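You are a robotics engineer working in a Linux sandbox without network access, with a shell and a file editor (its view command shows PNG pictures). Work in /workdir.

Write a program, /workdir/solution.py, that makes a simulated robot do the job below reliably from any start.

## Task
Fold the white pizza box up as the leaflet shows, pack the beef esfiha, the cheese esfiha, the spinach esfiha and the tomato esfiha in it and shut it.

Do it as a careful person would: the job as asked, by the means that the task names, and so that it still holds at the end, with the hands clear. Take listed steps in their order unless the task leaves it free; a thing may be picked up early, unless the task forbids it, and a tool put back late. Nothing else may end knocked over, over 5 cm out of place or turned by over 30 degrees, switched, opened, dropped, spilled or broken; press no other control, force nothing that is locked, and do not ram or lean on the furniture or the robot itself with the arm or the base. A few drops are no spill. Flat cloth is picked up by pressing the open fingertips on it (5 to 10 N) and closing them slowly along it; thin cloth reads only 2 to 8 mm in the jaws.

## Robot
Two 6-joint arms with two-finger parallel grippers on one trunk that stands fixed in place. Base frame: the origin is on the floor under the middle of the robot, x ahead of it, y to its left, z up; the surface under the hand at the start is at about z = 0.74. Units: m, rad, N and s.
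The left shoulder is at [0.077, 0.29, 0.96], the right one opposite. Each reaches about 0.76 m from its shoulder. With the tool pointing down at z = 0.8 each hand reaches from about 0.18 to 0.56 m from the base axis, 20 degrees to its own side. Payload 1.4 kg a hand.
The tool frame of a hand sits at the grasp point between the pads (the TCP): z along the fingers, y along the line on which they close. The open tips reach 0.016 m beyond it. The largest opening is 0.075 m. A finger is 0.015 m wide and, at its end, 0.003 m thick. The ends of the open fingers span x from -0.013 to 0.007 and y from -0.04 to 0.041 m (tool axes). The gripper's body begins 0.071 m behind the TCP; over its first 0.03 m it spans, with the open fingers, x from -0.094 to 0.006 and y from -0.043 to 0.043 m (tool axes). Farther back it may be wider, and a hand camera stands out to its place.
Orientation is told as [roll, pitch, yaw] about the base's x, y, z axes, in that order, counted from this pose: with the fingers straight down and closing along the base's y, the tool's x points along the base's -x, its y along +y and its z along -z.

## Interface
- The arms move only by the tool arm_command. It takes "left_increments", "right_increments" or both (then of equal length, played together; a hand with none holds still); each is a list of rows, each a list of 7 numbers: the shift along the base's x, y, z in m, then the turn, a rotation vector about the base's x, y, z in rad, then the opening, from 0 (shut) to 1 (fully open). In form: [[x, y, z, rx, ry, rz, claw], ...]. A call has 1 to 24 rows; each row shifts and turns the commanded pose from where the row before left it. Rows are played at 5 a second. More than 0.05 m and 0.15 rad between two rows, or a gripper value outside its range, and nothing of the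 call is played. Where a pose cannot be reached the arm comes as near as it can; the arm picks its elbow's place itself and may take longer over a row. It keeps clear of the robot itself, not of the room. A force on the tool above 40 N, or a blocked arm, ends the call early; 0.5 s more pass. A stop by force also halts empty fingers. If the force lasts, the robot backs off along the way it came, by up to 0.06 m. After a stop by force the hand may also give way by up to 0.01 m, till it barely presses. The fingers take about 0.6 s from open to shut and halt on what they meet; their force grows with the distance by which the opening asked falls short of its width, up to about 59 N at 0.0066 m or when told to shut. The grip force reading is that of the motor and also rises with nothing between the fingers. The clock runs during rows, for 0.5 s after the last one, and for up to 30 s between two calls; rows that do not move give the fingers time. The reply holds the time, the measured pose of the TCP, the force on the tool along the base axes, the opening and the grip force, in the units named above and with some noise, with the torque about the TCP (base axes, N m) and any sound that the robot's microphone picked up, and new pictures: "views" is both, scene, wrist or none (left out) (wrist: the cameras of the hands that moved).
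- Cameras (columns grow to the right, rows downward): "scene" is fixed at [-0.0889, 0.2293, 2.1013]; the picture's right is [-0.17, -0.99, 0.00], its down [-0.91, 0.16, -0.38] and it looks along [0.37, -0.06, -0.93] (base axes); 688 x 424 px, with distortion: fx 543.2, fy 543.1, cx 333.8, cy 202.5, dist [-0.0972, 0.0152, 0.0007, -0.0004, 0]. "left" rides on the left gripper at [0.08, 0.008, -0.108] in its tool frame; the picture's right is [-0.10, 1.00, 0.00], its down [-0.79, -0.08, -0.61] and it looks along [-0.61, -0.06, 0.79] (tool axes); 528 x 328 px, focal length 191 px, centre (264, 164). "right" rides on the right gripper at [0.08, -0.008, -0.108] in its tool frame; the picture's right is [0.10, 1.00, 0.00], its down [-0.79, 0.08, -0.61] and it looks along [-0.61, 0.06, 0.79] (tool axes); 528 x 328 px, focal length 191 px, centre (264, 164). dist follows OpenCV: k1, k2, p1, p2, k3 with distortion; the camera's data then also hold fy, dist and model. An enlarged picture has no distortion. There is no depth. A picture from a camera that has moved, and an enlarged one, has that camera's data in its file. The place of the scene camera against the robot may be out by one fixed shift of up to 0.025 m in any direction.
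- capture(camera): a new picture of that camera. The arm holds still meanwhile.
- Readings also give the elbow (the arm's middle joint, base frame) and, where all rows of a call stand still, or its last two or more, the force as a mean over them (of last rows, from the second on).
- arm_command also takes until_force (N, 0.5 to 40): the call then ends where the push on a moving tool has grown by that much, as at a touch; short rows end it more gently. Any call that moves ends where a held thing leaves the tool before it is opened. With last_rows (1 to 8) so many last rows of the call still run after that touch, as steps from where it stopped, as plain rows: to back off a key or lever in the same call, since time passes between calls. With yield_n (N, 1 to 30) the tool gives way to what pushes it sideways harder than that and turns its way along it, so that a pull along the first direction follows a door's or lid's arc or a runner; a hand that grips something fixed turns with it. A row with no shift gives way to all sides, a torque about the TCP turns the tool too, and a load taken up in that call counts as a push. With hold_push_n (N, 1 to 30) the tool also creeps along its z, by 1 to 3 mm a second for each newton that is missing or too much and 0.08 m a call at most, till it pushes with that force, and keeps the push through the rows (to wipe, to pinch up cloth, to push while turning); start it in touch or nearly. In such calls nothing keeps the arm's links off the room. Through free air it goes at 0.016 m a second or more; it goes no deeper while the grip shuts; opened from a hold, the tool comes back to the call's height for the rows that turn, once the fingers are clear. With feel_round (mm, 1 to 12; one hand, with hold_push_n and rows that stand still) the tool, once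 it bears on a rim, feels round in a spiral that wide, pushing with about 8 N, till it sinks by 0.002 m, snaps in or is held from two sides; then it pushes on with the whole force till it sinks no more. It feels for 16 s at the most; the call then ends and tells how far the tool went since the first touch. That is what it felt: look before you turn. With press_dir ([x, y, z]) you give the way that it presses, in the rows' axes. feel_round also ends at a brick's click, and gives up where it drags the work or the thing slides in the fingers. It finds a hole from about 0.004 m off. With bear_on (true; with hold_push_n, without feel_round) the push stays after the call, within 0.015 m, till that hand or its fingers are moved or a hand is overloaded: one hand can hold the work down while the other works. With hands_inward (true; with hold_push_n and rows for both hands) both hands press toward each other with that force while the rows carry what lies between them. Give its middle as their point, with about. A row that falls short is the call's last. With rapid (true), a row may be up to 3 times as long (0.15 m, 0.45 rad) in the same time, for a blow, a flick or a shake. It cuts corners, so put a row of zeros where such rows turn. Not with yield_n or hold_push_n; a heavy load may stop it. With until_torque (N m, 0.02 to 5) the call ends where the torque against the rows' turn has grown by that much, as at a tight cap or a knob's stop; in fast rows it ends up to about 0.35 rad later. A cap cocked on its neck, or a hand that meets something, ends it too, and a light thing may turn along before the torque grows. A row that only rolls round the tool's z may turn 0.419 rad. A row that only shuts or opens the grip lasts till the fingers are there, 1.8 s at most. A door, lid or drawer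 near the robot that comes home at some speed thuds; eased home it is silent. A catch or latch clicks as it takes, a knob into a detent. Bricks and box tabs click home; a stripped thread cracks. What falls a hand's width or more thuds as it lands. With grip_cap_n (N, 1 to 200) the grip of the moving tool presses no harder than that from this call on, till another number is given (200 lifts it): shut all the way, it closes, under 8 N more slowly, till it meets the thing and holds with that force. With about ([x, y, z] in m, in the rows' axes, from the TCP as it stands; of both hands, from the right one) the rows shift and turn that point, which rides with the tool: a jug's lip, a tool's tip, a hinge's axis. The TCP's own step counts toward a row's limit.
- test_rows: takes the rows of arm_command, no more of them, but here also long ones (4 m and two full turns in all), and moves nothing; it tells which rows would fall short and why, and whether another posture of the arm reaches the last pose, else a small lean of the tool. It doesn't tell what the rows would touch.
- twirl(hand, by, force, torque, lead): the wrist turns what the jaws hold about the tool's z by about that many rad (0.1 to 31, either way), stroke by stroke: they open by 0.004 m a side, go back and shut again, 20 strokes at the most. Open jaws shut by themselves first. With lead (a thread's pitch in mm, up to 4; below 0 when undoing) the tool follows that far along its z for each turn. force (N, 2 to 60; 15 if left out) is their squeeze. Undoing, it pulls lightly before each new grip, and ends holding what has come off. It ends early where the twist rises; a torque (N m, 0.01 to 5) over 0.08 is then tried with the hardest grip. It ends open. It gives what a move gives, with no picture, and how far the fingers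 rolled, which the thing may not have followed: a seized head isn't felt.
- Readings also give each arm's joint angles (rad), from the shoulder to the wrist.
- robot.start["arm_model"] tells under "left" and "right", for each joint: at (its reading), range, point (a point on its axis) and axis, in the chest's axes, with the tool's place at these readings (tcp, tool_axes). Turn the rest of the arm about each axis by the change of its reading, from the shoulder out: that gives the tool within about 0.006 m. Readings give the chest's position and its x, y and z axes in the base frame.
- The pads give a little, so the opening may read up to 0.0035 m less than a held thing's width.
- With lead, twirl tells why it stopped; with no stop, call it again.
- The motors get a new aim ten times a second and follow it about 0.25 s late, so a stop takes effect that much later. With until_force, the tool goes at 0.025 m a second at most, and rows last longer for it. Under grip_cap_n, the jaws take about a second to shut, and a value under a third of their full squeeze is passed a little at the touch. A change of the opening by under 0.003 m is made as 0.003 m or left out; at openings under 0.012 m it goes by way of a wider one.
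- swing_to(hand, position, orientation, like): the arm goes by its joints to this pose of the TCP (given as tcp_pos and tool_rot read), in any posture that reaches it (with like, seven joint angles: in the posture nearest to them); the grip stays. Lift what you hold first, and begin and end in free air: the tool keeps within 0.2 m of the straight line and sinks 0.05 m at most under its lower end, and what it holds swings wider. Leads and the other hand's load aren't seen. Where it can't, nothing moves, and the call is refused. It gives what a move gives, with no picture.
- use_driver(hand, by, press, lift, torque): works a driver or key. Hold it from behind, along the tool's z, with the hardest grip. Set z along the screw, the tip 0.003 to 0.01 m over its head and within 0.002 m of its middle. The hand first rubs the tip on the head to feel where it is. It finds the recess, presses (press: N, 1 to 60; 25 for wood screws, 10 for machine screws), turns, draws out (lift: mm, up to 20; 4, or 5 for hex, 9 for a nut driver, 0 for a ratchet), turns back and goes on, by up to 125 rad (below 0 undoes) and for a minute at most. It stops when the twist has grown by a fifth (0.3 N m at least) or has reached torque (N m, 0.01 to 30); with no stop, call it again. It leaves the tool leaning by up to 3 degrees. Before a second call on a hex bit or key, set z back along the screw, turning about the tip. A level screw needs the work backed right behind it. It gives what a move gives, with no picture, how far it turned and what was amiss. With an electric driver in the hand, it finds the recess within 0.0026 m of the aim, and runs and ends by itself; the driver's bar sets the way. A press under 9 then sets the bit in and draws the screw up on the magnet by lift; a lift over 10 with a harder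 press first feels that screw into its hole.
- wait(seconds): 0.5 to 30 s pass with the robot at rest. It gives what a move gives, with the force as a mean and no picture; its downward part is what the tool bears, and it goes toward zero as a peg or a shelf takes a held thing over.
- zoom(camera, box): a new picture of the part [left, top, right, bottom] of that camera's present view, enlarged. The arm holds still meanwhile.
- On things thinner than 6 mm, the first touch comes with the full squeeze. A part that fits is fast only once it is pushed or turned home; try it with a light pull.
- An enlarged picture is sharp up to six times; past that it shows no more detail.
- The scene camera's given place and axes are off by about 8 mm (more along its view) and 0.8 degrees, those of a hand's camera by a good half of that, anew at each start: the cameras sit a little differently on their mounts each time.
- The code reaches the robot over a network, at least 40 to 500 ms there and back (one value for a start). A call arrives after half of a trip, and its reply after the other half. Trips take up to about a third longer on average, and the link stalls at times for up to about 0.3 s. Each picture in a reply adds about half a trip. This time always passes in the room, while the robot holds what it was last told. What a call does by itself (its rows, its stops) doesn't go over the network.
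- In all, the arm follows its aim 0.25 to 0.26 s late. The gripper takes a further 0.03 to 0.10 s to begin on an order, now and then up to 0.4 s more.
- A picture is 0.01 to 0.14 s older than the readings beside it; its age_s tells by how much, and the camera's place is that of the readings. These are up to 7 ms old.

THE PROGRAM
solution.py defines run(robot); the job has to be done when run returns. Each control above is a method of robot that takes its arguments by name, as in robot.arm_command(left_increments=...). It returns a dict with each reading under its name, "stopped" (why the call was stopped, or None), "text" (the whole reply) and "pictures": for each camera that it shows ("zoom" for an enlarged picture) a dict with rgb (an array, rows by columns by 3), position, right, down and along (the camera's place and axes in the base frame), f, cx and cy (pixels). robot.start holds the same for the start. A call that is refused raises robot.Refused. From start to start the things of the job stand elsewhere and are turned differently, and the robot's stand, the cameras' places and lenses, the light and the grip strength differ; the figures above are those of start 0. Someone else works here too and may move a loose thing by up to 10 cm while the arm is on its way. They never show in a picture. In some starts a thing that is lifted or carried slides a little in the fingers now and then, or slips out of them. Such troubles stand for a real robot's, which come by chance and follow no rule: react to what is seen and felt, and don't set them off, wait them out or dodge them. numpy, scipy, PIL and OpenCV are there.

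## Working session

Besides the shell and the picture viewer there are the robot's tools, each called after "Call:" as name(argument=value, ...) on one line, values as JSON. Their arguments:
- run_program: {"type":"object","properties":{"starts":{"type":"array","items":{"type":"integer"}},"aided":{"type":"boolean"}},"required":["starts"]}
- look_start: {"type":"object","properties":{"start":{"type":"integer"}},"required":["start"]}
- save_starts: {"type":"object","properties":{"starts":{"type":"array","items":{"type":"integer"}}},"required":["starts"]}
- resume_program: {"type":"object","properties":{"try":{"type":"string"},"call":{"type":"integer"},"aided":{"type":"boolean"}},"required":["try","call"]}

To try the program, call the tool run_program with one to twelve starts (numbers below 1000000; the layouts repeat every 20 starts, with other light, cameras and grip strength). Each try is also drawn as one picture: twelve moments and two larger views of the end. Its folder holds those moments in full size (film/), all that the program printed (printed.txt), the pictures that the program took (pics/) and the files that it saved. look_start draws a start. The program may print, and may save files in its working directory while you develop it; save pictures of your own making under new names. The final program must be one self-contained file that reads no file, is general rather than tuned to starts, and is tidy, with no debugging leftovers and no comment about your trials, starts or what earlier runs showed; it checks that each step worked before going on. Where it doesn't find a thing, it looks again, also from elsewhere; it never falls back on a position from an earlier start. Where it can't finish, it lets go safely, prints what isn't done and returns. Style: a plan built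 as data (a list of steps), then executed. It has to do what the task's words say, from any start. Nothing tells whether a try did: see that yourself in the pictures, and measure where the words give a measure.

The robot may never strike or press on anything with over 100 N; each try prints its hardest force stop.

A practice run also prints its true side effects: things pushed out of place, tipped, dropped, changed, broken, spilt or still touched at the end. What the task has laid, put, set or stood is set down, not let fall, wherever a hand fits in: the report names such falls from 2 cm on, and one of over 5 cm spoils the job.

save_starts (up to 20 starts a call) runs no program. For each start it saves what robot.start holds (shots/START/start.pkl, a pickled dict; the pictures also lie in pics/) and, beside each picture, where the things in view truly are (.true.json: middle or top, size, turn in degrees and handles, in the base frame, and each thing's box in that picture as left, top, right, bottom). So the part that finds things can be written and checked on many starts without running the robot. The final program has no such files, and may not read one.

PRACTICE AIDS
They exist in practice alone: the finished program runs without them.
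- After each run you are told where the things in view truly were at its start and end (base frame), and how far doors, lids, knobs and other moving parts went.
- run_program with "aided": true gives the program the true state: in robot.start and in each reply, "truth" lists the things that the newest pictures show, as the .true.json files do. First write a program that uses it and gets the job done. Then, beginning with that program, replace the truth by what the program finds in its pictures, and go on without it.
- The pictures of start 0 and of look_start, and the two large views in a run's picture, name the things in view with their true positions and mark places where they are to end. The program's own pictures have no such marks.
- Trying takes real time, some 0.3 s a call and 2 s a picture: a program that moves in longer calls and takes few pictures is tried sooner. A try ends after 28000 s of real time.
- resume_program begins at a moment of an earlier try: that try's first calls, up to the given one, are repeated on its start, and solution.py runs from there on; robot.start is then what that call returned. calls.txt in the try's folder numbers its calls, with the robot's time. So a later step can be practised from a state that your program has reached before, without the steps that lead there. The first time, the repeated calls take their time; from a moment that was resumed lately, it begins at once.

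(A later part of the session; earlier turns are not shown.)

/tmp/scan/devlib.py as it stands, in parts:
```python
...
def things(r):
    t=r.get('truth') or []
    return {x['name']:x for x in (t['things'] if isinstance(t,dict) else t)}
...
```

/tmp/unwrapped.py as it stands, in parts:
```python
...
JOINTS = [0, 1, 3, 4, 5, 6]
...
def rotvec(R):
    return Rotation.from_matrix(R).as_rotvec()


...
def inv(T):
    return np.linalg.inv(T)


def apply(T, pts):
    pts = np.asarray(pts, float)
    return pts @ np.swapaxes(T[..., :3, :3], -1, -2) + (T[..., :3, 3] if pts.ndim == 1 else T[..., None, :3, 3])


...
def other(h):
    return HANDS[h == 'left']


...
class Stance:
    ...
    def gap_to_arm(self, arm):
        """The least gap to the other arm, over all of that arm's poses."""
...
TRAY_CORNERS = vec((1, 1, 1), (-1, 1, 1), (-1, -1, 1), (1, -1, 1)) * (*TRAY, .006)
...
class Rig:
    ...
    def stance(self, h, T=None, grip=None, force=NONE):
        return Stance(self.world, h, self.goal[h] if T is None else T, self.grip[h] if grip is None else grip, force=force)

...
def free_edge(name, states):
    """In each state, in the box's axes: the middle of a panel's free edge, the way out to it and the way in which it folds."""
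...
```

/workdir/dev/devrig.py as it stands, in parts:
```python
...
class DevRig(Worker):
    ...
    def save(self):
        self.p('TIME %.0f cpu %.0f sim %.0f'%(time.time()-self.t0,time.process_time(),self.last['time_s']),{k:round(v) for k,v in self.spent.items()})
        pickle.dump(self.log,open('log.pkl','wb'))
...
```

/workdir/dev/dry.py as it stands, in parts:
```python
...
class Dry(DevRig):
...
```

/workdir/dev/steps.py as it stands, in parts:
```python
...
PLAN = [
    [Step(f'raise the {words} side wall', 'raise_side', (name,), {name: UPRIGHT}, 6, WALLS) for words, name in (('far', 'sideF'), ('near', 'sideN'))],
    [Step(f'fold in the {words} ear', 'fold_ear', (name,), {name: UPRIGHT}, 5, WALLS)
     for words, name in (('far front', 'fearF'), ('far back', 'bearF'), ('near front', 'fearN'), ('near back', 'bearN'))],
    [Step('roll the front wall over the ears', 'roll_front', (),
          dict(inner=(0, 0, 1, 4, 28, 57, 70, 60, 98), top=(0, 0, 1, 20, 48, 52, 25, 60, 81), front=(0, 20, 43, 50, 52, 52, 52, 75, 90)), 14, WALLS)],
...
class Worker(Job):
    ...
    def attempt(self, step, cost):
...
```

```bash
cd /workdir/runs; ls 094_start324 | head -30; grep -n "roll the front" 094_start324/brief.txt | head; cut -c1-200 094_start324/brief.txt | tail -50
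```

```text
brief.txt
calls.txt
film
film.png
log.pkl
pics
printed.txt
solution.py
state_129.pkl
state_177.pkl
state_200.pkl
state_223.pkl
state_260.pkl
state_295.pkl
state_325.pkl
state_355.pkl
state_390.pkl
state_431.pkl
state_461.pkl
state_492.pkl
state_534.pkl
state_91.pkl
trace.txt
36:== roll the front wall over the ears 0.2 @295 721s
42:== roll the front wall over the ears 0.2 @325 770s
47:== roll the front wall over the ears 0.2 @355 819s
52:== roll the front wall over the ears 2.2 @390 876s
61:== roll the front wall over the ears 0.2 @431 943s
66:== roll the front wall over the ears 0.2 @461 988s
71:== roll the front wall over the ears 2.2 @492 1028s
79:== roll the front wall over the ears 0.2 @534 1096s
84:GAVE UP 8 tries to roll the front wall over the ears have failed
== roll the front wall over the ears 0.2 @295 721s
295 plan (0.21057014649538958, array([ 0.,  1., 10., 15., 10.]), array([-0.5, 39.3])) 
MOVED 311 tomato esfi [-1. 12.  0.]
313 BACK OFF the edge slipped off the finger
321 box [350. 187.   7.] [ 0.9 10.3  1. ] 
325 box [349. 187.   8.] [-0.3 10.2  1.1] 
== roll the front wall over the ears 0.2 @325 770s
325 plan (0.30844626647688045, array([ 0.,  1., 10., 15., 10.]), array([ 0.1, 40. ])) 
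343 BACK OFF the edge slipped off the finger
351 box [350. 188.   7.] [ 0.1 10.7  0.9] 
355 box [351. 188.   8.] [ 1.1 11.3  1.3] 
== roll the front wall over the ears 0.2 @355 819s
355 plan (0.4474395953023391, array([-20.,   1.,  10.,  15.,  10.]), array([ 0.1, 40. ])) 
378 BACK OFF the edge slipped off the finger
386 box [350. 188.   7.] [-0.3 10.7  1. ] 
390 box [348. 189.   8.] [-1.6 12.   1.3] inner=0(+6)
== roll the front wall over the ears 2.2 @390 876s
390 plan (0.31, 'left', 'sideN', array([  1.,   0., -20.])) 
396 pinched l [-91.8   0.5  23.8] F [ 1. -1.  1.] 2.4 sideN=89 [ 1.3 11.6  1.5]
MOVED 397 white pizza [18. -1.  0.]
402 box [366. 187.   1.] [ 0.5 11.4  1. ] 
402 plan (0.4842887034988867, array([ 0.,  1., 10., 15., 20.]), array([ 2.2, 42.9])) 
419 BACK OFF the edge slipped off the finger
427 box [364. 190.   1.] [ 0.7 11.6  1.3] 
431 box [363. 190.   1.] [-0.3 12.3  1.5] top=0(-7) inner=0(+8)
== roll the front wall over the ears 0.2 @431 943s
431 plan (0.5595493753937206, array([ 0.,  1., 10., 15., 10.]), array([-25.4,  39.3])) 
449 BACK OFF the edge slipped off the finger
457 box [362. 192.   1.] [ 0.3 12.7  1.2] 
461 box [362. 191.   1.] [ 0.6 11.6  1.6] inner=0(+8) top=0(-8)
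== roll the front wall over the ears 0.2 @461 988s
461 plan (0.6187703366973775, array([-20.,   1.,   5.,  15.,  10.]), array([ 5.7, 62. ])) 
480 BACK OFF the edge slipped off the finger
488 box [361. 193.   1.] [-0.2 12.7  1.2] 
492 box [360. 194.   2.] [-1.1 13.9  1.6] top=0(-9) inner=0(+11)
== roll the front wall over the ears 2.2 @492 1028s
492 plan (0.17, 'left', 'sideN', array([1., 0., 0.])) 
498 pinched l [-93.7  -0.3  23.9] F [ 1.  0. -0.] 2.4 sideN=90 [ 3.  13.5  1.4]
504 box [366. 189.   1.] [ 1.3 13.1  1.3] 
504 plan (0.6361902057865706, array([ 0.,  1.,  5., 15., 10.]), array([-0.4, 39.3])) 
522 BACK OFF the edge slipped off the finger
530 box [365. 189.   1.] [ 0.6 13.   1.4] 
534 box [364. 189.   1.] [ 0.3 13.2  1.7] top=0(-8) inner=0(+10)
== roll the front wall over the ears 0.2 @534 1096s
534 plan (0.48152760174232895, array([20.,  1., 10., 15., 10.]), array([-25.4,  39.3])) 
553 BACK OFF the edge slipped off the finger
561 box [361. 191.   1.] [-1.1 14.2  1. ] fearN=92(-2)
565 box [361. 189.   1.] [-1.3 12.2  1.5] inner=0(+9) top=0(-11)
GAVE UP 8 tries to roll the front wall over the ears have failed
TIME 1153 cpu 179 sim 1043 {'arm_command': 808, 'wait': 106, 'capture': 44, 'zoom': 11}
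```

```bash
cd /workdir/dev; cat model.py | sed -n 1,57p; python3 - <<'E'
import pickle,numpy as np
from devrig import *
for run,n in (('094_start324',295),('094_start204',298)):
    d=pickle.load(open(f'../runs/{run}/state_{n}.pkl','rb'))
    B=d['world']['base']; T=d['rig']['tray']
    print(run,B[:3,3]*1000,np.degrees(rotvec(B[:3,:3])[2]),T[:3,3]*1000,np.degrees(rotvec(T[:3,:3])[2]), d['rig']['near'], d['rig']['far'])
    e=free_edge('inner',[{}])[0][0]; print(e)
    print(apply(inv(B)@T,TRAY_CORNERS)*1000)
    log=pickle.load(open(f'../runs/{run}/log.pkl','rb'))
    seen={}
    for l in log:
        if l[0]>n+25: break
        for k,x in things(l[3]).items():
            if 'tray' in k or k=='white pizza box': 
                if k not in seen or np.abs(np.array(x['centre'])-seen[k]['centre']).max()>.002: print(l[0],k,x['centre'],x.get('size'),x.get('turn'))
                seen[k]=x
E
```

```text
from kin import *

TABLE = 0.74
CARD = 0.003
RING = vec(0, .2361, 0)


def _panels():
    """The die-cut in mm, u across and v toward the lid: name -> (parent, hinge point, hinge axis, outline).
    fear and bear are the front and back ears; N and F are the sides near to and far from the robot."""
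    def both(half):
        return half + [(-u, v) for u, v in half[::-1]]
    P = {
        'base': (None, (0, 0), (1, 0), both([(91.5, -96.6), (91.5, 96.6)])),
        'front': ('base', (0, -96.6), (-1, 0), both([(91.6, -144.5), (91.6, -96.6)])),
        'top': ('front', (0, -144.5), (-1, 0), both([(88.5, -151.4), (88.5, -144.5)])),
        'inner': ('top', (0, -151.4), (-1, 0), both([(33, -197), (35, -200), (65.5, -200), (67.5, -197), (85.8, -197), (88.5, -151.4)])),
        'back': ('base', (0, 96.6), (1, 0), both([(90.4, 96.6), (90.4, 144.7)])),
        'lid': ('back', (0, 144.7), (1, 0), both([(87, 144.7), (87, 327.5)])),
        'flap': ('lid', (0, 327.5), (1, 0), both([(82, 327.5), (70.6, 366.7)])),
    }
    for s, tag in ((-1, 'N'), (1, 'F')):
        def side(pts):
            return [(s * u, v) for u, v in pts][::s]
        P['side' + tag] = ('base', (s * 91.5, 0), (0, -s), side([(91.5, -93.3), (139.2, -93.3), (139.2, 93.3), (91.5, 93.3)]))
        P['fear' + tag] = ('side' + tag, (s * 116, -93.2), (-1, 0), side([(94.3, -152.8), (127, -152.8), (137.3, -133), (137.3, -93.2), (94.3, -93.2)]))
        P['bear' + tag] = ('side' + tag, (s * 116, 93.2), (1, 0), side([(94.3, 93.2), (137.3, 93.2), (137.3, 128.4), (127.2, 148.4), (94.3, 148.4)]))
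        P['wing' + tag] = ('lid', (s * 87, 236), (0, -s), side([(87, 150.8), (94.5, 152.2), (103, 157.8), (110.7, 166.9), (119, 179.3), (126.6, 194), (126.6, 304.5), (87, 320)]))
    return {k: (p, vec(*h, 0) / 1000, vec(*a, 0), np.array(o, float) / 1000) for k, (p, h, a, o) in P.items()}


PANELS = _panels()
FOLDS = [k for k in PANELS if k != 'base']


def panel_poses(base, angles):
    """Pose of each panel's middle plane (flat coordinates -> world); angles in degrees."""
    out = {'base': base}
    for name in FOLDS:
        parent, point, axis, _ = PANELS[name]
        out[name] = out[parent] @ turn_about(point, axis, np.radians(angles.get(name, 0)))
    return out


def box_pose(x, y, yaw):
    return pose(spin(UP, np.degrees(yaw)), np.stack([x, y, 0 * x + TABLE + CARD / 2], -1))


def hand_shapes(opening):
    """Convex parts of a hand, in tool coordinates."""
    cuts = [grid((-.006, .007), (0, .002), (.016,)), grid((-.036, .007), (0, .008), (-.014,)),
            np.r_[grid((-.075, .008), (0,), (-.05,)), grid((-.075, -.004), (.035,), (-.055,))],
            grid((-.094, .008), (0, .035), (-.068,))]
    fingers = [(np.r_[a, b] + [0, opening / 2, 0]) * [1, s, 1] for a, b in zip(cuts, cuts[1:]) for s in (-1, 1)]
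    rails = np.r_[grid((-.094, .008), (-.065, .065), (-.061,)), grid((-.094, .008), (-.052, .052), (-.085,))]
    return fingers + [rails, grid((-.09, -.012), (-.033, .033), (-.085, -.18)),
                      grid((-.02, .08), (-.012, .012), (-.125, -.135)), grid((.06, .116), (-.03, .03), (-.088, -.146))]
094_start324 [350.2 183.9 741.5] 6.569995628524627 [ 344.6 -112.2  741.5] 6.000000000000003 0.139 0.543084044879494
[ 0.  -0.2  0. ]
[[ 111.3 -217.5    6. ]
 [-188.7 -214.5    6. ]
 [-190.2 -369.5    6. ]
 [ 109.8 -372.5    6. ]]
1 white pizza box [0.304, 0.214, 0.741] [0.183, 0.193, 0.003] None
1 esfiha tray [0.341, -0.113, 0.744] [0.155, 0.3, 0.008] None
124 white pizza box [0.307, 0.216, 0.741] [0.183, 0.193, 0.003] None
136 white pizza box [0.373, 0.181, 0.743] [0.183, 0.193, 0.003] None
137 white pizza box [0.373, 0.18, 0.741] [0.183, 0.193, 0.003] None
189 white pizza box [0.376, 0.181, 0.744] [0.183, 0.193, 0.003] None
190 white pizza box [0.376, 0.181, 0.742] [0.183, 0.193, 0.003] None
229 white pizza box [0.372, 0.181, 0.742] [0.183, 0.193, 0.003] None
230 white pizza box [0.35, 0.18, 0.743] [0.183, 0.193, 0.003] None
250 white pizza box [0.36, 0.182, 0.742] [0.183, 0.193, 0.003] None
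266 white pizza box [0.358, 0.183, 0.742] [0.183, 0.193, 0.003] None
267 white pizza box [0.351, 0.177, 0.742] [0.183, 0.193, 0.003] None
094_start204 [349.6 184.5 741.5] 6.790467763754767 [ 342.8 -116.6  741.5] 6.000000000000003 0.139 0.5407001701160566
[ 0.  -0.2  0. ]
[[ 108.7 -222.8    6. ]
 [-191.3 -218.6    6. ]
 [-193.4 -373.6    6. ]
 [ 106.6 -377.8    6. ]]
1 white pizza box [0.304, 0.214, 0.741] [0.183, 0.193, 0.003] None
34 esfiha tray [0.341, -0.113, 0.744] [0.155, 0.3, 0.008] None
136 white pizza box [0.373, 0.175, 0.742] [0.183, 0.193, 0.003] None
192 white pizza box [0.374, 0.176, 0.744] [0.183, 0.193, 0.003] None
193 white pizza box [0.374, 0.176, 0.742] [0.183, 0.193, 0.003] None
233 white pizza box [0.371, 0.177, 0.741] [0.183, 0.193, 0.003] None
234 white pizza box [0.351, 0.178, 0.742] [0.183, 0.193, 0.003] None
253 white pizza box [0.358, 0.179, 0.742] [0.183, 0.193, 0.003] None
269 white pizza box [0.356, 0.18, 0.742] [0.183, 0.193, 0.003] None
270 white pizza box [0.349, 0.175, 0.742] [0.183, 0.193, 0.003] None
318 white pizza box [0.347, 0.176, 0.741] [0.183, 0.193, 0.003] None
```

```bash
cd /workdir/runs; ls 094_start324/pics | sed -n 30,60p | tr '\n' ' '; awk '$1>=295 && $1<=345' 094_start324/trace.txt | cut -c1-170 | head -50
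```

```text
041_left.png 048_right.json 048_right.png 049_zoom.json 049_zoom.png 054_right.json 054_right.png 055_zoom.json 055_zoom.png 060_right.json 060_right.png 061_zoom.json 061_zoom.png 066_right.json 066_right.png 067_zoom.json 067_zoom.png 072_right.json 072_right.png 073_zoom.json 073_zoom.png 078_right.json 078_right.png 083_right.json 083_right.png 088_right.json 088_right.png 092_right.json 092_right.png 097_right.json 097_right.png 295 locate (0.91, 145, 9.3) [ 0.1  6.6 -0. ]
295 box [350. 184.   7.] [-0.8  7.1  0. ] bearF=90(-2)
295 plan (0.21057014649538958, array([ 0.,  1., 10., 15., 10.]), array([-0.5, 39.3])) 
299 see (0.86, 53) [-0.8  7.1  0. ]
304 felt l [-2.9 41.   4.2] F [-1. -2.  8.] [16.   8.7  0.3] bearF=90 [ 1.7 10.3  0.9]
307 see (0.87, 55) [ 1.7 10.2  0.9]
310 felt r [  -0.7 -208.9    8.4] F [1. 1. 6.] [4.  8.  9.2]  [ 2.  10.7  1. ]
311 in r [  -0.  -168.5    2.2] F [-5. -4.  2.]  inner=0 [ 2.1 11.8  1.2]
312 prise r [  -0.4 -161.8    4.4] F [ 4.  2. -1.] [-0.4 35.2  1.4]  [ 2.1 11.8  1.2]
313 BACK OFF the edge slipped off the finger
321 locate (0.88, 137, 31.2) [ 3.7 11.4  1.4]
321 box [350. 187.   7.] [ 0.9 10.3  1. ] 
325 locate (0.91, 71, 33.2) [ 1.1 10.2  0.9]
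325 box [349. 187.   8.] [-0.3 10.2  1.1] 
325 plan (0.30844626647688045, array([ 0.,  1., 10., 15., 10.]), array([ 0.1, 40. ])) 
329 see (0.78, 42) [-0.4 10.3  1.2]
334 felt l [-0.5 41.8  3.5] F [-0. -0.  7.] [16.   6.7 -0.5]  [ 1.3 12.5  1.4]
337 see (0.78, 40) [ 1.3 12.6  1.4]
340 felt r [   0.7 -206.7    6.1] F [-3. -3. 13.] [4.  9.8 8. ]  [ 1.5 12.8  1.5]
341 in r [   1.3 -164.2    2. ] F [ 2.  0. -0.]   [ 1.3 13.8  1.6]
342 prise r [   0.8 -162.     4.1] F [-4. -3.  1.] [ 0.8 35.   1.1]  [ 1.3 13.8  1.6]
343 BACK OFF the edge slipped off the finger
```

```bash
cd /workdir/runs; awk '$1>=355 || /^==/ || /^STOP/ || ($1=="HEARD" && $2>=355)' 094_start327/trace.txt | awk '!/^==/ || /near wing/' | cut -c1-190 | tail -62
```

```text
358 place (array([340., 185.,   0.]), 5.4) 
358 place (array([400., 170.,   7.]), 4.1) 
358 place (array([360., 110., -21.]), 2.4) 
358 plan ('left', [2.31], array([10.,  0.,  5., 15.]), array([ -4.4, 188.8])) 
363 see (0.94, 43) [-10.    5.6   0.6]
366 felt r [ -7.1 188.7   4.3] F [-3. -6.  7.] [8.  6.4 0.5] wingF=94 [-12.1   6.7   0.6]
369 see (0.95, 45) [-12.1   6.7   0.6]
375 felt l [-141.4  249.9    1.4] F [ 1. -2.  4.] [16.   6.2  0.9]  [-12.2   6.7   0.6]
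376 in l [-131.1  243.5    2.1] F [-10.   4.  -5.]  wingN=2 [-11.3   6.6   0.7]
377 prise l [-131.3  243.7    3.1] F [-15.  -0.  -7.] [-4.7 -2.3  1. ] wingN=4 [-11.2   6.6   0.9]
378 prise l [-131.3  243.9    3.5] F [-13.   0.  -2.] [-4.7 -2.1  0.3]  [-11.1   6.4   1.1]
379 prise l [-131.3  243.9    3.5] F [-14.   0.  -3.] [-4.7 -2.1 -0. ]  [-11.1   6.4   1.1]
380 prise l [-129.9  244.8    5. ] F [-17.  -0.   2.] [-3.3 -1.2  1.5] wingN=5 [-10.6   6.4   1.2]
381 prise l [-129.1  245.3    6.4] F [-16.   1.  -2.] [-2.9 -0.7 -1.1] wingN=7 [-10.2   6.1   1.5]
382 prise l [-125.7  247.2   10.5] F [-12.   1.  -5.] [-0.4  1.2 -1.1] wingN=10 [-8.2  5.8  2.8]
383 prise l [-121.6  249.7   14.3] F [-10.   3.  -6.] [ 2.1  3.7 -1.9] wingN=15 [-5.7  5.5  3.9]
384 prise l [-76.2 256.7  20.8] F [ 0.  1. -2.] [45.5 10.7  0.2] wingN=0 [-2.6  5.2  5.4]
385 BACK OFF the edge slipped off the finger
394 locate (0.84, 107, 9.1) [-2.6  5.7  5.3]
394 box [372. 127.  -5.] [-9.3  6.4  1. ] 
398 locate (0.9, 79, 22.3) [-9.3  6.5  1. ]
398 box [367. 127.  -6.] [-13.5   6.    0.4] wingF=93(+0)
== fold in the near wing 2.5 @398 827s
398 place (array([380., 125.,   0.]), 2.8) 
398 place (array([350., 125.,  -7.]), 2.6) 
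398 place (array([350., 140.,   7.]), 30) 
398 place (array([380., 110., -14.]), 2.3) 
398 place (array([380., 140.,  14.]), 25.8) 
398 place (array([410., 110.,   0.]), 2.7) 
398 place (array([370., 185.,   0.]), 9.1) 
398 place (array([330., 125.,   0.]), 13.5) 
398 place (array([360., 170., -14.]), 11.4) 
398 place (array([400., 155.,  -7.]), 6.5) 
398 place (array([330., 125., -14.]), 2.2) 
398 place (array([340., 185.,   0.]), 5.5) 
398 place (array([400., 170.,   7.]), 4.3) 
398 place (array([360., 110., -21.]), 2.9) 
398 plan ('left', [2.82], array([10.,  0.,  5., 15.]), array([-16. , 205.4])) 
STOP 400 stopped in row 6 (right hand): the force on the tool passed its limit at 43 N (the reading
400 BACK OFF stopped in row 6 (right hand): the force on the tool passed its limit at 43 N (t
HEARD 407 left : row 12 (row 12: joint 4 at its end (1 is at the shoulder); short by 0.009 m and 0.035 rad)
407 BACK OFF a pose is out of reach
HEARD 408 left : row 1 (row 1: joint 4 at its end (1 is at the shoulder); short by 0.019 m and 0.105 rad)
HEARD 409 left : row 1 (row 1: joint 4 at its end (1 is at the shoulder); short by 0.026 m and 0.07 rad)
HEARD 413 left : row 1 (row 1: joint 4 at its end (1 is at the shoulder); short by 0.019 m and 0.087 rad)
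HEARD 415 left : row 1 (row 1: joint 4 at its end (1 is at the shoulder); short by 0.029 m and 0.14 rad)
415 BACK OFF a pose is out of reach
HEARD 416 left : row 1 (row 1: joint 4 at its end (1 is at the shoulder); short by 0.02 m and 0.087 rad)
HEARD 417 left : row 1 (row 1: joint 4 at its end (1 is at the shoulder); short by 0.026 m and 0.052 rad)
HEARD 421 left : row 1 (row 1: joint 4 at its end (1 is at the shoulder); short by 0.019 m and 0.087 rad)
HEARD 422 left : row 1 (row 1: joint 4 at its end (1 is at the shoulder); short by 0.029 m and 0.14 rad)
422 BACK OFF a pose is out of reach
HEARD 423 left : row 1 (row 1: joint 4 at its end (1 is at the shoulder); short by 0.019 m and 0.105 rad)
HEARD 424 left : row 1 (row 1: joint 4 at its end (1 is at the shoulder); short by 0.025 m and 0.07 rad)
HEARD 427 left : row 1 (row 1: joint 4 at its end (1 is at the shoulder); short by 0.029 m and 0.14 rad)
HEARD 429 left : row 1 (row 1: joint 4 at its end (1 is at the shoulder); short by 0.031 m and 0.14 rad)
429 BACK OFF a pose is out of reach
HEARD 430 left : row 1 (row 1: joint 4 at its end (1 is at the shoulder); short by 0.019 m and 0.087 rad)
HEARD 431 left : row 1 (row 1: joint 4 at its end (1 is at the shoulder); short by 0.024 m and 0.07 rad)
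HEARD 435 left : row 1 (row 1: joint 4 at its end (1 is at the shoulder); short by 0.018 m and 0.087 rad)
GAVE UP the box is not to be seen
TIME 881 cpu 115 sim 788 {'arm_command': 637, 'wait': 84, 'capture': 30, 'zoom': 11}
```

```bash
cd /workdir/dev; cat kin.py | sed -n 60,136p; python3 - <<'E'
import pickle,numpy as np
np.set_printoptions(precision=3,suppress=True,linewidth=200)
log=pickle.load(open('../runs/094_start327/log.pkl','rb'))
for l in log:
    if 397<=l[0]<=418:
        r=l[3]
        if 'left_tcp_pos' in r:
            print(l[0],l[1],np.array(r['left_joint angles'])[[0,1,3,4,5,6]],np.array(r['left_tcp_pos']),(l[6]['left'][:3,3]-r['left_tcp_pos']).round(3), [x[:150] for x in r['text'].split('\n') if 'reach' in x or 'stopp' in x.lower()])
E
```

```text
    pts = np.asarray(pts, float)
    return pts @ np.swapaxes(T[..., :3, :3], -1, -2) + (T[..., :3, 3] if pts.ndim == 1 else T[..., None, :3, 3])


def turn_about(point, axis, angle):
    R = rot(np.multiply.outer(angle, axis))
    return pose(R, point - R @ point)


def moved(T, by):
    return pose(T[..., :3, :3], T[..., :3, 3] + by)


def placed(R, point, at):
    """The tool pose that puts a point of the hand at a place."""
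    return pose(R, at - (R @ np.asarray(point)[..., None])[..., 0])


def down(yaw=0., tilt=0., toward=0.):
    """Fingers down, turned by yaw, then leant so that they point toward a compass direction (degrees)."""
    return spin(UP, toward) @ spin((0, -1, 0), tilt) @ spin(UP, np.subtract(yaw, toward)) @ DOWN


def read_pose(reply, hand):
    return pose(Rotation.from_euler('xyz', reply[hand + '_tool_rot']).as_matrix() @ DOWN, reply[hand + '_tcp_pos'])


class Chain:
    """Kinematics of one arm, from the robot's own model: a turret, three parallel joints, a side joint and a roll."""

    def __init__(self, start, hand):
        model = start['arm_model'][hand]
        self.at, self.range = np.array(model['at'])[JOINTS], np.array(model['range'])[JOINTS]
        self.range[2, 0] = .3
        self.points = np.array(model['point'])[JOINTS] + start['chest position']
        self.axes = np.array([unit(model['axis'][j]) for j in JOINTS])
        u, _, vt = np.linalg.svd(np.array(model['tool_axes']).T)
        self.tool = pose(u @ vt, np.array(model['tcp']) + start['chest position'])
        self.upright = self.frames(vec(0, 0, 0, 0, np.pi / 2, 0))
        self.stack = np.array([apply(f, p) for f, p in zip(self.upright, self.points)])
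        self.stack[4, 0], self.stack[5] = self.stack[5, 0], (self.upright[5] @ self.tool)[:3, 3]

    def frames(self, q):
        T, out = np.eye(4), []
        for j in range(6):
            T = T @ turn_about(self.points[j], self.axes[j], q[..., j] - self.at[j])
            out.append(T)
        return out

    def forward(self, q):
        return self.frames(q)[5] @ self.tool

    def jacobian(self, q, point):
        """How a point that rides on the hand shifts, and how the hand turns, with each joint."""
        F = self.frames(q)
        axes = np.stack([f[..., :3, :3] @ a for f, a in zip(F, self.axes)], -1)
        points = np.stack([apply(f, p) for f, p in zip(F, self.points)], -1)
        return np.concatenate([np.cross(axes, point[..., None] - points, axis=-2), axes], -2)

    def solve(self, T):
        """The joint angles for tool poses, and the reach that is to spare."""
        out, upper, fore, wrist, hand = np.diff(self.stack, axis=0)
        x, y, z, p = np.moveaxis(T[..., :3, :], -1, 0)
        to = p - hand[2] * z - hand[0] * x - self.stack[0]
        heading = np.arctan2(to[..., 1], to[..., 0])
        ahead = np.stack([np.cos(heading), np.sin(heading), 0 * heading], -1)
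        side, pitch = np.cross(UP, ahead), np.arctan2(dot(z, ahead), z[..., 2])
        a, b = dot(to, ahead) - out[0] - wrist[2] * np.sin(pitch), to[..., 2] - out[2] - wrist[2] * np.cos(pitch)
        l1, l2 = upper[2], np.linalg.norm(fore)
        bend = np.arccos(np.clip((a * a + b * b - l1 * l1 - l2 * l2) / (2 * l1 * l2), -1, 1))
        lean = np.arctan2(a, b) - np.arctan2(l2 * np.sin(bend), l1 + l2 * np.cos(bend))
        elbow = bend + np.arctan2(-fore[0], fore[2])
        pin = ahead * np.cos(pitch)[..., None] - UP * np.sin(pitch)[..., None]
        sense = np.sign(self.axes[0][2])
        q = [sense * heading, lean, elbow, (pitch - lean - elbow + np.pi) % (2 * np.pi) - np.pi,
             np.arccos(np.clip(sense * dot(z, side), -1, 1)), sense * np.arctan2(-dot(pin, y), dot(pin, x))]
        return np.stack(q, -1), l1 + l2 - np.hypot(a, b)
397 wait [-0.211 -0.054  2.147  1.005  1.567 -1.248] [0.29  0.392 0.913] [ 0.002  0.001 -0.   ] []
399 arm_command [-0.211 -0.054  2.147  1.005  1.567 -1.248] [0.29  0.392 0.912] [0.001 0.    0.   ] []
400 arm_command [-0.232 -0.04   2.157  0.81   1.904 -1.286] [0.315 0.457 0.933] [-0.023 -0.065 -0.02 ] ['stopped in row 6 (right hand): the force on the tool passed its limit at 43 N (the readings are from after the stop) (hand on the other arm); the comm']
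401 arm_command [-0.281  0.009  2.208  0.503  2.159 -1.408] [0.336 0.513 0.95 ] [-0.022 -0.056 -0.016] []
402 arm_command [-0.239 -0.066  2.087  0.731  2.176 -1.363] [0.332 0.5   0.995] [-0.02  -0.056 -0.014] []
403 arm_command [-0.239 -0.066  2.084  0.731  2.176 -1.363] [0.333 0.5   0.996] [-0.021 -0.056 -0.016] []
404 arm_command [-0.239 -0.066  2.084  0.731  2.176 -1.363] [0.333 0.5   0.996] [-0.021 -0.056 -0.016] []
405 arm_command [-0.239 -0.066  2.084  0.731  2.176 -1.363] [0.333 0.5   0.996] [-0.021 -0.056 -0.016] []
406 arm_command [-0.239 -0.066  2.084  0.731  2.176 -1.363] [0.333 0.5   0.996] [-0.021 -0.056 -0.016] []
407 arm_command [0.188 0.564 1.258 1.52  1.756 0.192] [0.382 0.262 0.955] [-0.02  -0.064 -0.014] ['left hand out of reach, approached as far as the arm can: row 12 (row 12: joint 4 at its end (1 is at the shoulder); short by 0.009 m and 0.035 rad)']
408 arm_command [0.183 0.564 1.262 1.518 1.758 0.19 ] [0.382 0.263 0.954] [ 0.    -0.002  0.001] ['left hand out of reach, approached as far as the arm can: row 1 (row 1: joint 4 at its end (1 is at the shoulder); short by 0.019 m and 0.105 rad)']
409 arm_command [0.18  0.564 1.258 1.518 1.758 0.188] [0.382 0.264 0.955] [ 0.036 -0.01   0.028] ['left hand out of reach, approached as far as the arm can: row 1 (row 1: joint 4 at its end (1 is at the shoulder); short by 0.026 m and 0.07 rad)']
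410 arm_command [0.18  0.564 1.258 1.518 1.758 0.188] [0.382 0.264 0.955] [-0.018 -0.055 -0.012] []
411 arm_command [0.18  0.564 1.258 1.518 1.758 0.188] [0.382 0.264 0.955] [-0.018 -0.055 -0.012] []
412 arm_command [0.18  0.564 1.258 1.518 1.758 0.188] [0.382 0.264 0.955] [-0.019 -0.055 -0.012] []
413 arm_command [0.18  0.572 1.251 1.518 1.759 0.188] [0.384 0.265 0.953] [-0.022 -0.067 -0.012] ['left hand out of reach, approached as far as the arm can: row 1 (row 1: joint 4 at its end (1 is at the shoulder); short by 0.019 m and 0.087 rad)']
414 arm_command [0.18  0.572 1.251 1.518 1.759 0.188] [0.384 0.265 0.953] [-0.02  -0.055 -0.01 ] []
415 arm_command [0.176 0.572 1.251 1.518 1.761 0.187] [0.384 0.266 0.953] [-0.094  0.126 -0.041] ['left hand out of reach, approached as far as the arm can: row 1 (row 1: joint 4 at its end (1 is at the shoulder); short by 0.029 m and 0.14 rad)']
416 arm_command [0.176 0.572 1.257 1.518 1.773 0.187] [0.384 0.268 0.953] [ 0.    -0.002  0.   ] ['left hand out of reach, approached as far as the arm can: row 1 (row 1: joint 4 at its end (1 is at the shoulder); short by 0.02 m and 0.087 rad)']
417 arm_command [0.175 0.574 1.251 1.518 1.773 0.185] [0.385 0.269 0.953] [ 0.036 -0.009  0.029] ['left hand out of reach, approached as far as the arm can: row 1 (row 1: joint 4 at its end (1 is at the shoulder); short by 0.026 m and 0.052 rad)']
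418 arm_command [0.173 0.574 1.251 1.518 1.773 0.185] [0.385 0.269 0.953] [-0.019 -0.058 -0.009] []
```

```bash
cd /workdir/dev; cat dry.py; cat > t90.py <<'E'
import pickle,numpy as np
from devrig import *
log=pickle.load(open('../runs/094_start327/log.pkl','rb'))
for l in log:
    if l[0] in (399,400): print(l[0],l[3]['text'][:700]); print(np.array(l[3]['right_joint angles'])[JOINTS].round(3).tolist(), l[3]['right_tcp_pos'])
E
python3 t90.py; grep -E "^ *(399|400)\b" ../runs/094_start327/calls.txt | cut -c1-300
```

```text
from devrig import *
class Fake:
    def __init__(s,n): s.start=pickle.load(open(f'/workdir/shots/{n}/start.pkl','rb'))
class Dry(DevRig):
    def keep_to(self,*a): pass
    def latch(self,*a): pass
    loud=True; packing=False
    def carry(s,*a):
        s.packing=True; DevRig.carry(s,*a); s.packing=False
    """No robot: the arms do just what they are told."""
    def call(s,name,**kw):
        s.n+=1
        for h in HANDS: s.world.q[h]=s.world.chain[h].solve(s.aim[h])[0]; s.world.read[h]=s.aim[h].copy()
        s.reply={}; s.last={**s.last,'right_opening':.054 if s.packing else .0022,'left_opening':.0022}; return {'stopped':None,'text':'','pictures':{'zoom':None}}
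    def feel(s,*a): pass
    def prise(s,*a): pass
    def see(s,*a): pass
    def picture(s,h): pass
    def locate(s,*a): return namedtuple('F','lead')(99)
    def close_in(s,h,name,pick): return pick
    def food_in(s,v): return s.food
    def mark(s,name): s.p('==',name,'%.0fs'%(time.time()-s.t0))
    def save(s): pass
399 time_s: 732.7
left_tcp_pos: [0.2901, 0.3916, 0.9125]
left_tool_rot: [0.04, -0.016, -1.037]
left_force: [0.2, 0.5, 1.3]
left_torque: [0.01, 0.05, 0.01]
left_opening: 0.0747
left_finger_force: 0.0
left_joint angles: [-0.211, -0.054, 0.0, 2.147, 1.005, 1.567, -1.248]
left_elbow: [0.0658, 0.3012, 1.224]
right_tcp_pos: [0.35, 0.2553, 1.0319]
right_tool_rot: [-0.826, -0.112, 2.979]
right_force: [-3.4, -8.3, -2.1]
right_torque: [0.07, 0.02, 0.0]
right_opening: 0.0
right_finger_force: 45.3
right_joint angles: [1.072, 0.756, 0.0, 0.859, 0.745, 1.251, -1.726]
right_elbow: [0.1559, -0.1229, 1.152]
right joints allow a turn about the tool's z of: [0.524, -0.175]
chest position: [0.0, 0.0, 0.96]
chest ax
[1.072, 0.756, 0.859, 0.745, 1.251, -1.726] [0.35, 0.2553, 1.0319]
400 time_s: 735.0
left_tcp_pos: [0.3148, 0.4573, 0.933]
left_tool_rot: [0.309, 0.25, -0.979]
left_force: [-0.8, 0.1, -1.1]
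left_torque: [0.06, 0.0, 0.0]
left_opening: 0.0747
left_finger_force: 0.0
left_joint angles: [-0.232, -0.04, 0.0, 2.157, 0.81, 1.904, -1.286]
left_elbow: [0.0689, 0.3019, 1.2239]
right_tcp_pos: [0.3742, 0.3762, 0.8882]
right_tool_rot: [-1.199, -0.133, -3.105]
right_force: [-0.6, -1.6, 0.5]
right_torque: [0.18, -0.06, 0.0]
right_opening: 0.0
right_finger_force: 0.0
right_joint angles: [1.07, 1.328, 0.0, 0.634, 0.044, 1.026, -1.665]
right_elbow: [0.193, -0.0578, 1.0232]
right joints allow a turn about the tool's z of: [0.349, -0.349]
chest position: [0.0, 0.0, 0.96]
chest axes
[1.07, 1.328, 0.634, 0.044, 1.026, -1.665] [0.3742, 0.3762, 0.8882]
399 732.7 s arm_command
400 735.0 s arm_command
```

```bash
cd /workdir/dev; cat > t90.py <<'E'
import pickle,numpy as np
from dry import *
np.set_printoptions(precision=3)
log=pickle.load(open('../runs/094_start327/log.pkl','rb'))
for l in log:
    if l[0] in (400,): print([x for x in l[3]['text'].split('\n') if 'stopped' in x]); 
    if l[0] in (397,399,400): print(l[0],l[6]['right'].round(3).tolist())
class R: start={}
A=Dry(R,resume='../runs/094_start327/state_398.pkl')
A.last=[l for l in log if l[0]==397][0][3]
step=PLAN[3][1]
A.failures=1
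orig=A.play
def play(paths,**kw):
    for h,p in paths.items():
        T=np.array([x[0] for x in p]); S=A.stance(h,T,0); O=A.stance(other(h))
        print(h,len(p)); 
        g=S.gap_to_arm(O)
        for q,t,gg in list(zip(S.q,T,g))[-16:]: print('  ',q,t[:3,3],round(gg*1000))
    raise SystemExit
A.play=play
A.attempt(step,2.5)
E
python3 t90.py 2>&1 | grep -v place | cut -c1-420; rm -f trace.txt brief.txt
```

```text
397 [[-0.925, 0.38, 0.022, 0.27], [0.38, 0.925, -0.013, -0.431], [-0.026, -0.004, -1.0, 0.957], [0.0, 0.0, 0.0, 1.0]]
399 [[0.982, -0.184, 0.046, 0.381], [-0.157, -0.65, 0.743, 0.327], [-0.107, -0.737, -0.667, 0.786], [0.0, 0.0, 0.0, 1.0]]
['stopped in row 6 (right hand): the force on the tool passed its limit at 43 N (the readings are from after the stop) (hand on the other arm); the commanded pose is now the measured one']
400 [[0.982, -0.184, 0.046, 0.381], [-0.157, -0.65, 0.743, 0.327], [-0.107, -0.737, -0.667, 0.786], [0.0, 0.0, 0.0, 1.0]]
== fold in the near wing 2.5 0s
398 plan ('left', [2.82], array([10.,  0.,  5., 15.]), array([-15.978, 205.385])) 
right 25
   [ 0.127  0.331  1.462  1.062  1.448 -0.763] [ 0.455 -0.26   0.972] 450
   [ 0.196  0.362  1.419  1.042  1.434 -0.832] [ 0.468 -0.229  0.974] 442
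   [ 0.264  0.393  1.376  1.023  1.421 -0.901] [ 0.479 -0.196  0.976] 417
   [ 0.333  0.424  1.332  1.003  1.407 -0.97 ] [ 0.487 -0.162  0.979] 388
   [ 0.402  0.455  1.289  0.983  1.393 -1.038] [ 0.492 -0.125  0.981] 359
   [ 0.471  0.486  1.246  0.964  1.38  -1.107] [ 0.493 -0.087  0.984] 330
   [ 0.54   0.517  1.203  0.944  1.366 -1.176] [ 0.492 -0.048  0.987] 301
   [ 0.609  0.548  1.159  0.925  1.352 -1.245] [ 0.486 -0.009  0.991] 273
   [ 0.678  0.579  1.116  0.905  1.339 -1.314] [0.477 0.031 0.994] 244
   [ 0.747  0.61   1.073  0.886  1.325 -1.382] [0.463 0.071 0.998] 205
   [ 0.816  0.641  1.03   0.866  1.312 -1.451] [0.446 0.11  1.002] 163
   [ 0.884  0.672  0.986  0.846  1.298 -1.52 ] [0.425 0.149 1.006] 121
   [ 0.953  0.703  0.943  0.827  1.284 -1.589] [0.399 0.186 1.011] 83
   [ 1.022  0.733  0.9    0.807  1.271 -1.658] [0.37  0.221 1.015] 53
   [ 1.091  0.764  0.857  0.788  1.257 -1.726] [0.337 0.254 1.02 ] 39
   [ 1.093  1.395  0.649  0.365  1.258 -1.725] [0.371 0.321 0.77 ] 26
```

```bash
cd /workdir/runs; for d in 08[9]_* 09[0-4]_*; do grep -h -i "stopped in\|out of reach\|no clear\|cannot get\|come down\|not where" $d/printed.txt 2>/dev/null | sed "s/^/$d: /" | cut -c1-230; done | sed 's/the force on the tool passed its limit/FORCE/; s/(the readings are from after the stop)//' | head -50
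```

```text
089_start204: While trying to fold in the flap: the box is not where it was.
090_start212: While trying to raise the near side wall: no clear way for the hands.
090_start217: While trying to fold in the far front ear: no clear way for the hands.
090_start221: While trying to raise the near side wall: stopped in row 1 (right hand): FORCE at 40 N ; the commanded pose is now the measured one.
093_start327: While trying to shut the lid: the box is not where it was.
093_start327: While trying to shut the lid: the box is not where it was.
093_start327: While trying to shut the lid: the box is not where it was.
093_start327: While trying to shut the lid: the box is not where it was.
093_start332: While trying to raise the near side wall: no clear way for the hands.
093_start332: While trying to raise the near side wall: no clear way for the hands.
094_start327: While trying to fold in the near wing: stopped in row 6 (right hand): FORCE at 43 N  (hand on the other arm); the commanded pose is now the measu
```

```bash
cd /workdir/runs; for d in 089_* 09[0-3]_*; do grep -h -v "folded, packed" $d/printed.txt 2>/dev/null | sed "s/^/$d: /" | cut -c1-200; done | uniq -c | head -50; ls -d 08[5-9]* 09* | tr '\n' ' '
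```

```text
      4 089_start204: While trying to roll the front wall over the ears: the edge slipped off the finger.
      1 089_start204: While trying to fold in the flap: the box is not where it was.
      2 089_start206: While trying to roll the front wall over the ears: the edge slipped off the finger.
      1 090_start212: While trying to raise the near side wall: no clear way for the hands.
      2 090_start214: While trying to fold in the near wing: the edge slipped off the finger.
      1 090_start217: While trying to fold in the far front ear: no clear way for the hands.
      1 090_start221: While trying to raise the near side wall: stopped in row 1 (right hand): the force on the tool passed its limit at 40 N (the readings are from after the stop); the commanded pose is now 
      1 091_start77: TIME 3 cpu 4 sim 663 {}
      1 091_start77: Traceback (most recent call last):
      1 091_start77:   File "<frozen runpy>", line 203, in _run_module_as_main
      1 091_start77:   File "<frozen runpy>", line 88, in _run_code
      1 091_start77:     got = runpy.run_path("solution.py")["run"](Robot())
      1 091_start77:   File "solution.py", line 2016, in run
      1 091_start77:     A.take(PLAN[4])
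      1 091_start77:     ~~~~~~^^^^^^^^^
      1 091_start77:   File "solution.py", line 1884, in take
      1 091_start77:     self.attempt(step, min(costs) + 2 * (self.failures in (3, 6)))
      1 091_start77:     ~~~~~~~~~~~~^^^^^^^^^^^^^^^^^^^^^^^^^^^^^^^^^^^^^^^^^^^^^^^^^^
      1 091_start77:   File "solution.py", line 1982, in attempt
      1 091_start77:     self.mark(f'{step.words} {cost:.1f}'); Worker.attempt(self,step,cost)
      1 091_start77:     ~~~~~~~~~^^^^^^^^^^^^^^^^^^^^^^^^^^^^
      1 091_start77:   File "solution.py", line 1946, in mark
      1 091_start77:     pickle.dump(dict(start=self.start,world=w,rig=r),open(f'state_{self.n}.pkl','wb')); self.p(f'== {name} @{self.n} {time.time()-self.t0:.0f}s')
      1 091_start77:     ~~~~~~~~~~~^^^^^^^^^^^^^^^^^^^^^^^^^^^^^^^^^^^^^^^^^^^^^^^^^^^^^^^^^^^^^^^^^^^^^^^
      1 091_start77: AttributeError: Can't get local object 'run.<locals>.call'
      1 092_start77: == raise the back wall and the lid 0.7 @330 3s
      1 092_start77: 330 plan (0.6621457482976141, array([-40.,   0.,  10., -15.]), array([  5.9, -26. ])) 
      1 092_start77: 367 box [350. 110.  -7.] [-9.4 -4.2 -0.6] lid=10(-1) back=32(+1)
      1 092_start77: EXPERIMENT 100 30
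      1 092_start77: 367 plan ('left', [0.36, 30.0], array([  1.,  30.,   0., 100.]), array([ 0. , -0.1])) 
      1 092_start77: 378 pinched l [ -0.8 287.2 155.2] F [ 0.  2. -0.] 2.1 flap=-1 [-9.9 -4.5 -0.5]
      1 092_start77: 380 twisted l [  1.3 303.8 100.5] F [-1.  1.  1.]  flap=99 back=14 [-11.9  -5.1   0.1]
      1 092_start77: 392 box [352. 110.  -7.] [-9.1 -5.3 -0.5] flap=58(+0) back=23(+0)
      1 092_start77: EXPERIMENT 100 120
      1 092_start77: 392 plan ('left', [0.0, 30.0], array([  1.,   0.,   0., 100.]), array([0.1, 0. ])) 
      1 092_start77: 404 pinched l [ -0.8 295.5 131.3] F [-3. -1.  0.] 2.1  [-9.5 -4.9 -0.6]
      1 092_start77: 409 twisted l [ -0.6 301.2 104.5] F [ 0. -0. -0.]  flap=100 inner=97 back=16 [-9.4 -5.7 -0.4]
      1 092_start77: 417 box [352. 111.  -7.] [-9.  -5.1 -0.5] 
      1 092_start77: EXPERIMENT 125 30
      1 092_start77: 417 plan ('left', [0.0, 30.0], array([  1.,   0.,   0., 125.]), array([0.1, 0. ])) 
      1 092_start77: 429 pinched l [ -0.3 295.2 133.7] F [-0.  1.  1.] 2.1  [-9.2 -4.5 -0.6]
      1 092_start77: 431 twisted l [ -0.6 295.4  98. ] F [-1.  1.  2.]  flap=125 back=15 [-9.2 -4.5 -0.6]
      1 092_start77: 439 box [352. 112.  -7.] [-8.8 -3.9 -0.6] flap=74(+0)
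      1 092_start77: EXPERIMENT 125 180
      1 092_start77: 439 plan ('left', [0.0, 30.0], array([  1.,   0.,   0., 125.]), array([0.1, 0. ])) 
      1 092_start77: 451 pinched l [ -0.  292.7 130.5] F [1. 0. 0.] 2.1  [-10.   -2.4  -0.7]
      1 092_start77: 458 twisted l [  1.3 295.2  97. ] F [0. 0. 0.]  flap=125 back=15 [-10.1  -2.5  -0.5]
      1 092_start77: 466 box [353. 114.  -8.] [-8.3 -2.3 -0.6] 
      1 092_start77: TIME 577 cpu 41 sim 1270 {'arm_command': 166, 'wait': 363, 'capture': 9}
085_start75 086_start75 087_start60 087_start63 087_start65 087_start72 087_start74 087_start76 087_start77 087_start78 087_start82 087_start89 087_start90 087_start95 088_start100 088_start101 088_start102 088_start103 088_start104 088_start105 088_start106 088_start72 089_start200 089_start201 089_start202 089_start203 089_start204 089_start205 089_start206 089_start207 089_start208 089_start209 089_start210 089_start211 090_start212 090_start213 090_start214 090_start215 090_start216 090_start217 090_start218 090_start219 090_start220 090_start221 090_start222 090_start223 091_start77 092_start77 093_start324 093_start325 093_start326 093_start327 093_start330 093_start332 093_start333 093_start334 093_start337 093_start341 093_start342 093_start343 094_start204 094_start324 094_start325 094_start327 
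```

```bash
cd /workdir/runs/093_start327; ls pics/*.png | sed 's/pics\///; s/.png//' | awk -F_ '$1>300' | tr '\n' ' '; echo; grep -c . calls.txt; awk '$1>300 && $4=="wait"{print $1, $2}' calls.txt | awk '{if(p && 0) print; p=$2}' ; cd ..; for d in 087_* 088_*; do grep -h " box " $d/brief.txt | grep -o "wing[NF]=[0-9]*([-+0-9]*)" | tr '\n' ' ' | sed 's/wing//g'; echo; done | cut -c1-150
```

```text
305_right 353_left 357_left 366_left 371_left 378_left 406_left 412_left 418_left 448_left 452_left 459_left 488_left 492_left 499_left 512_left 516_right 519_right 522_right 525_right 543_left 547_right 550_right 553_right 571_left 575_right 578_right 581_right 600_left 604_right 607_right 610_right 628_left 633_right 641_right 649_left 654_left 659_right 664_left 668_right 677_right 685_left 689_right 693_right 701_right 710_left 714_left 718_left 722_right 731_left 736_right 744_right 752_left 757_left 765_left 769_left 
713
N=88(+1) F=93(+0) N=88(+12) 
N=92(-3) F=93(+0) 
N=92(-5) F=95(+1) N=92(+8) 
N=48(+0) F=96(+0) N=94(+0) 
N=89(+3) F=94(+0) 
N=90(+1) F=92(+0) N=89(+11) 
N=89(+1) F=91(-1) 
N=89(+1) F=94(+0) 
N=90(-2) F=94(+0) 
N=90(+1) F=95(+0) 
N=92(+2) F=94(+0) 
N=89(+4) F=93(+0) 
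```

```bash
cd /workdir/runs/093_start327; python3 - <<'E'
from PIL import Image, ImageDraw
names='406_left 412_left 418_left 448_left 459_left 499_left 512_left 543_left 628_left 633_right 641_right 649_left'.split()
W,H=528,328
im=Image.new('RGB',(W*3,H*4))
for i,n in enumerate(names):
    p=Image.open(f'pics/{n}.png').convert('RGB'); ImageDraw.Draw(p).text((5,5),n,fill=(255,0,0)); im.paste(p,(W*(i%3),H*(i//3)))
im.save('/tmp/m.png')
E
```

```text
(no output)
```

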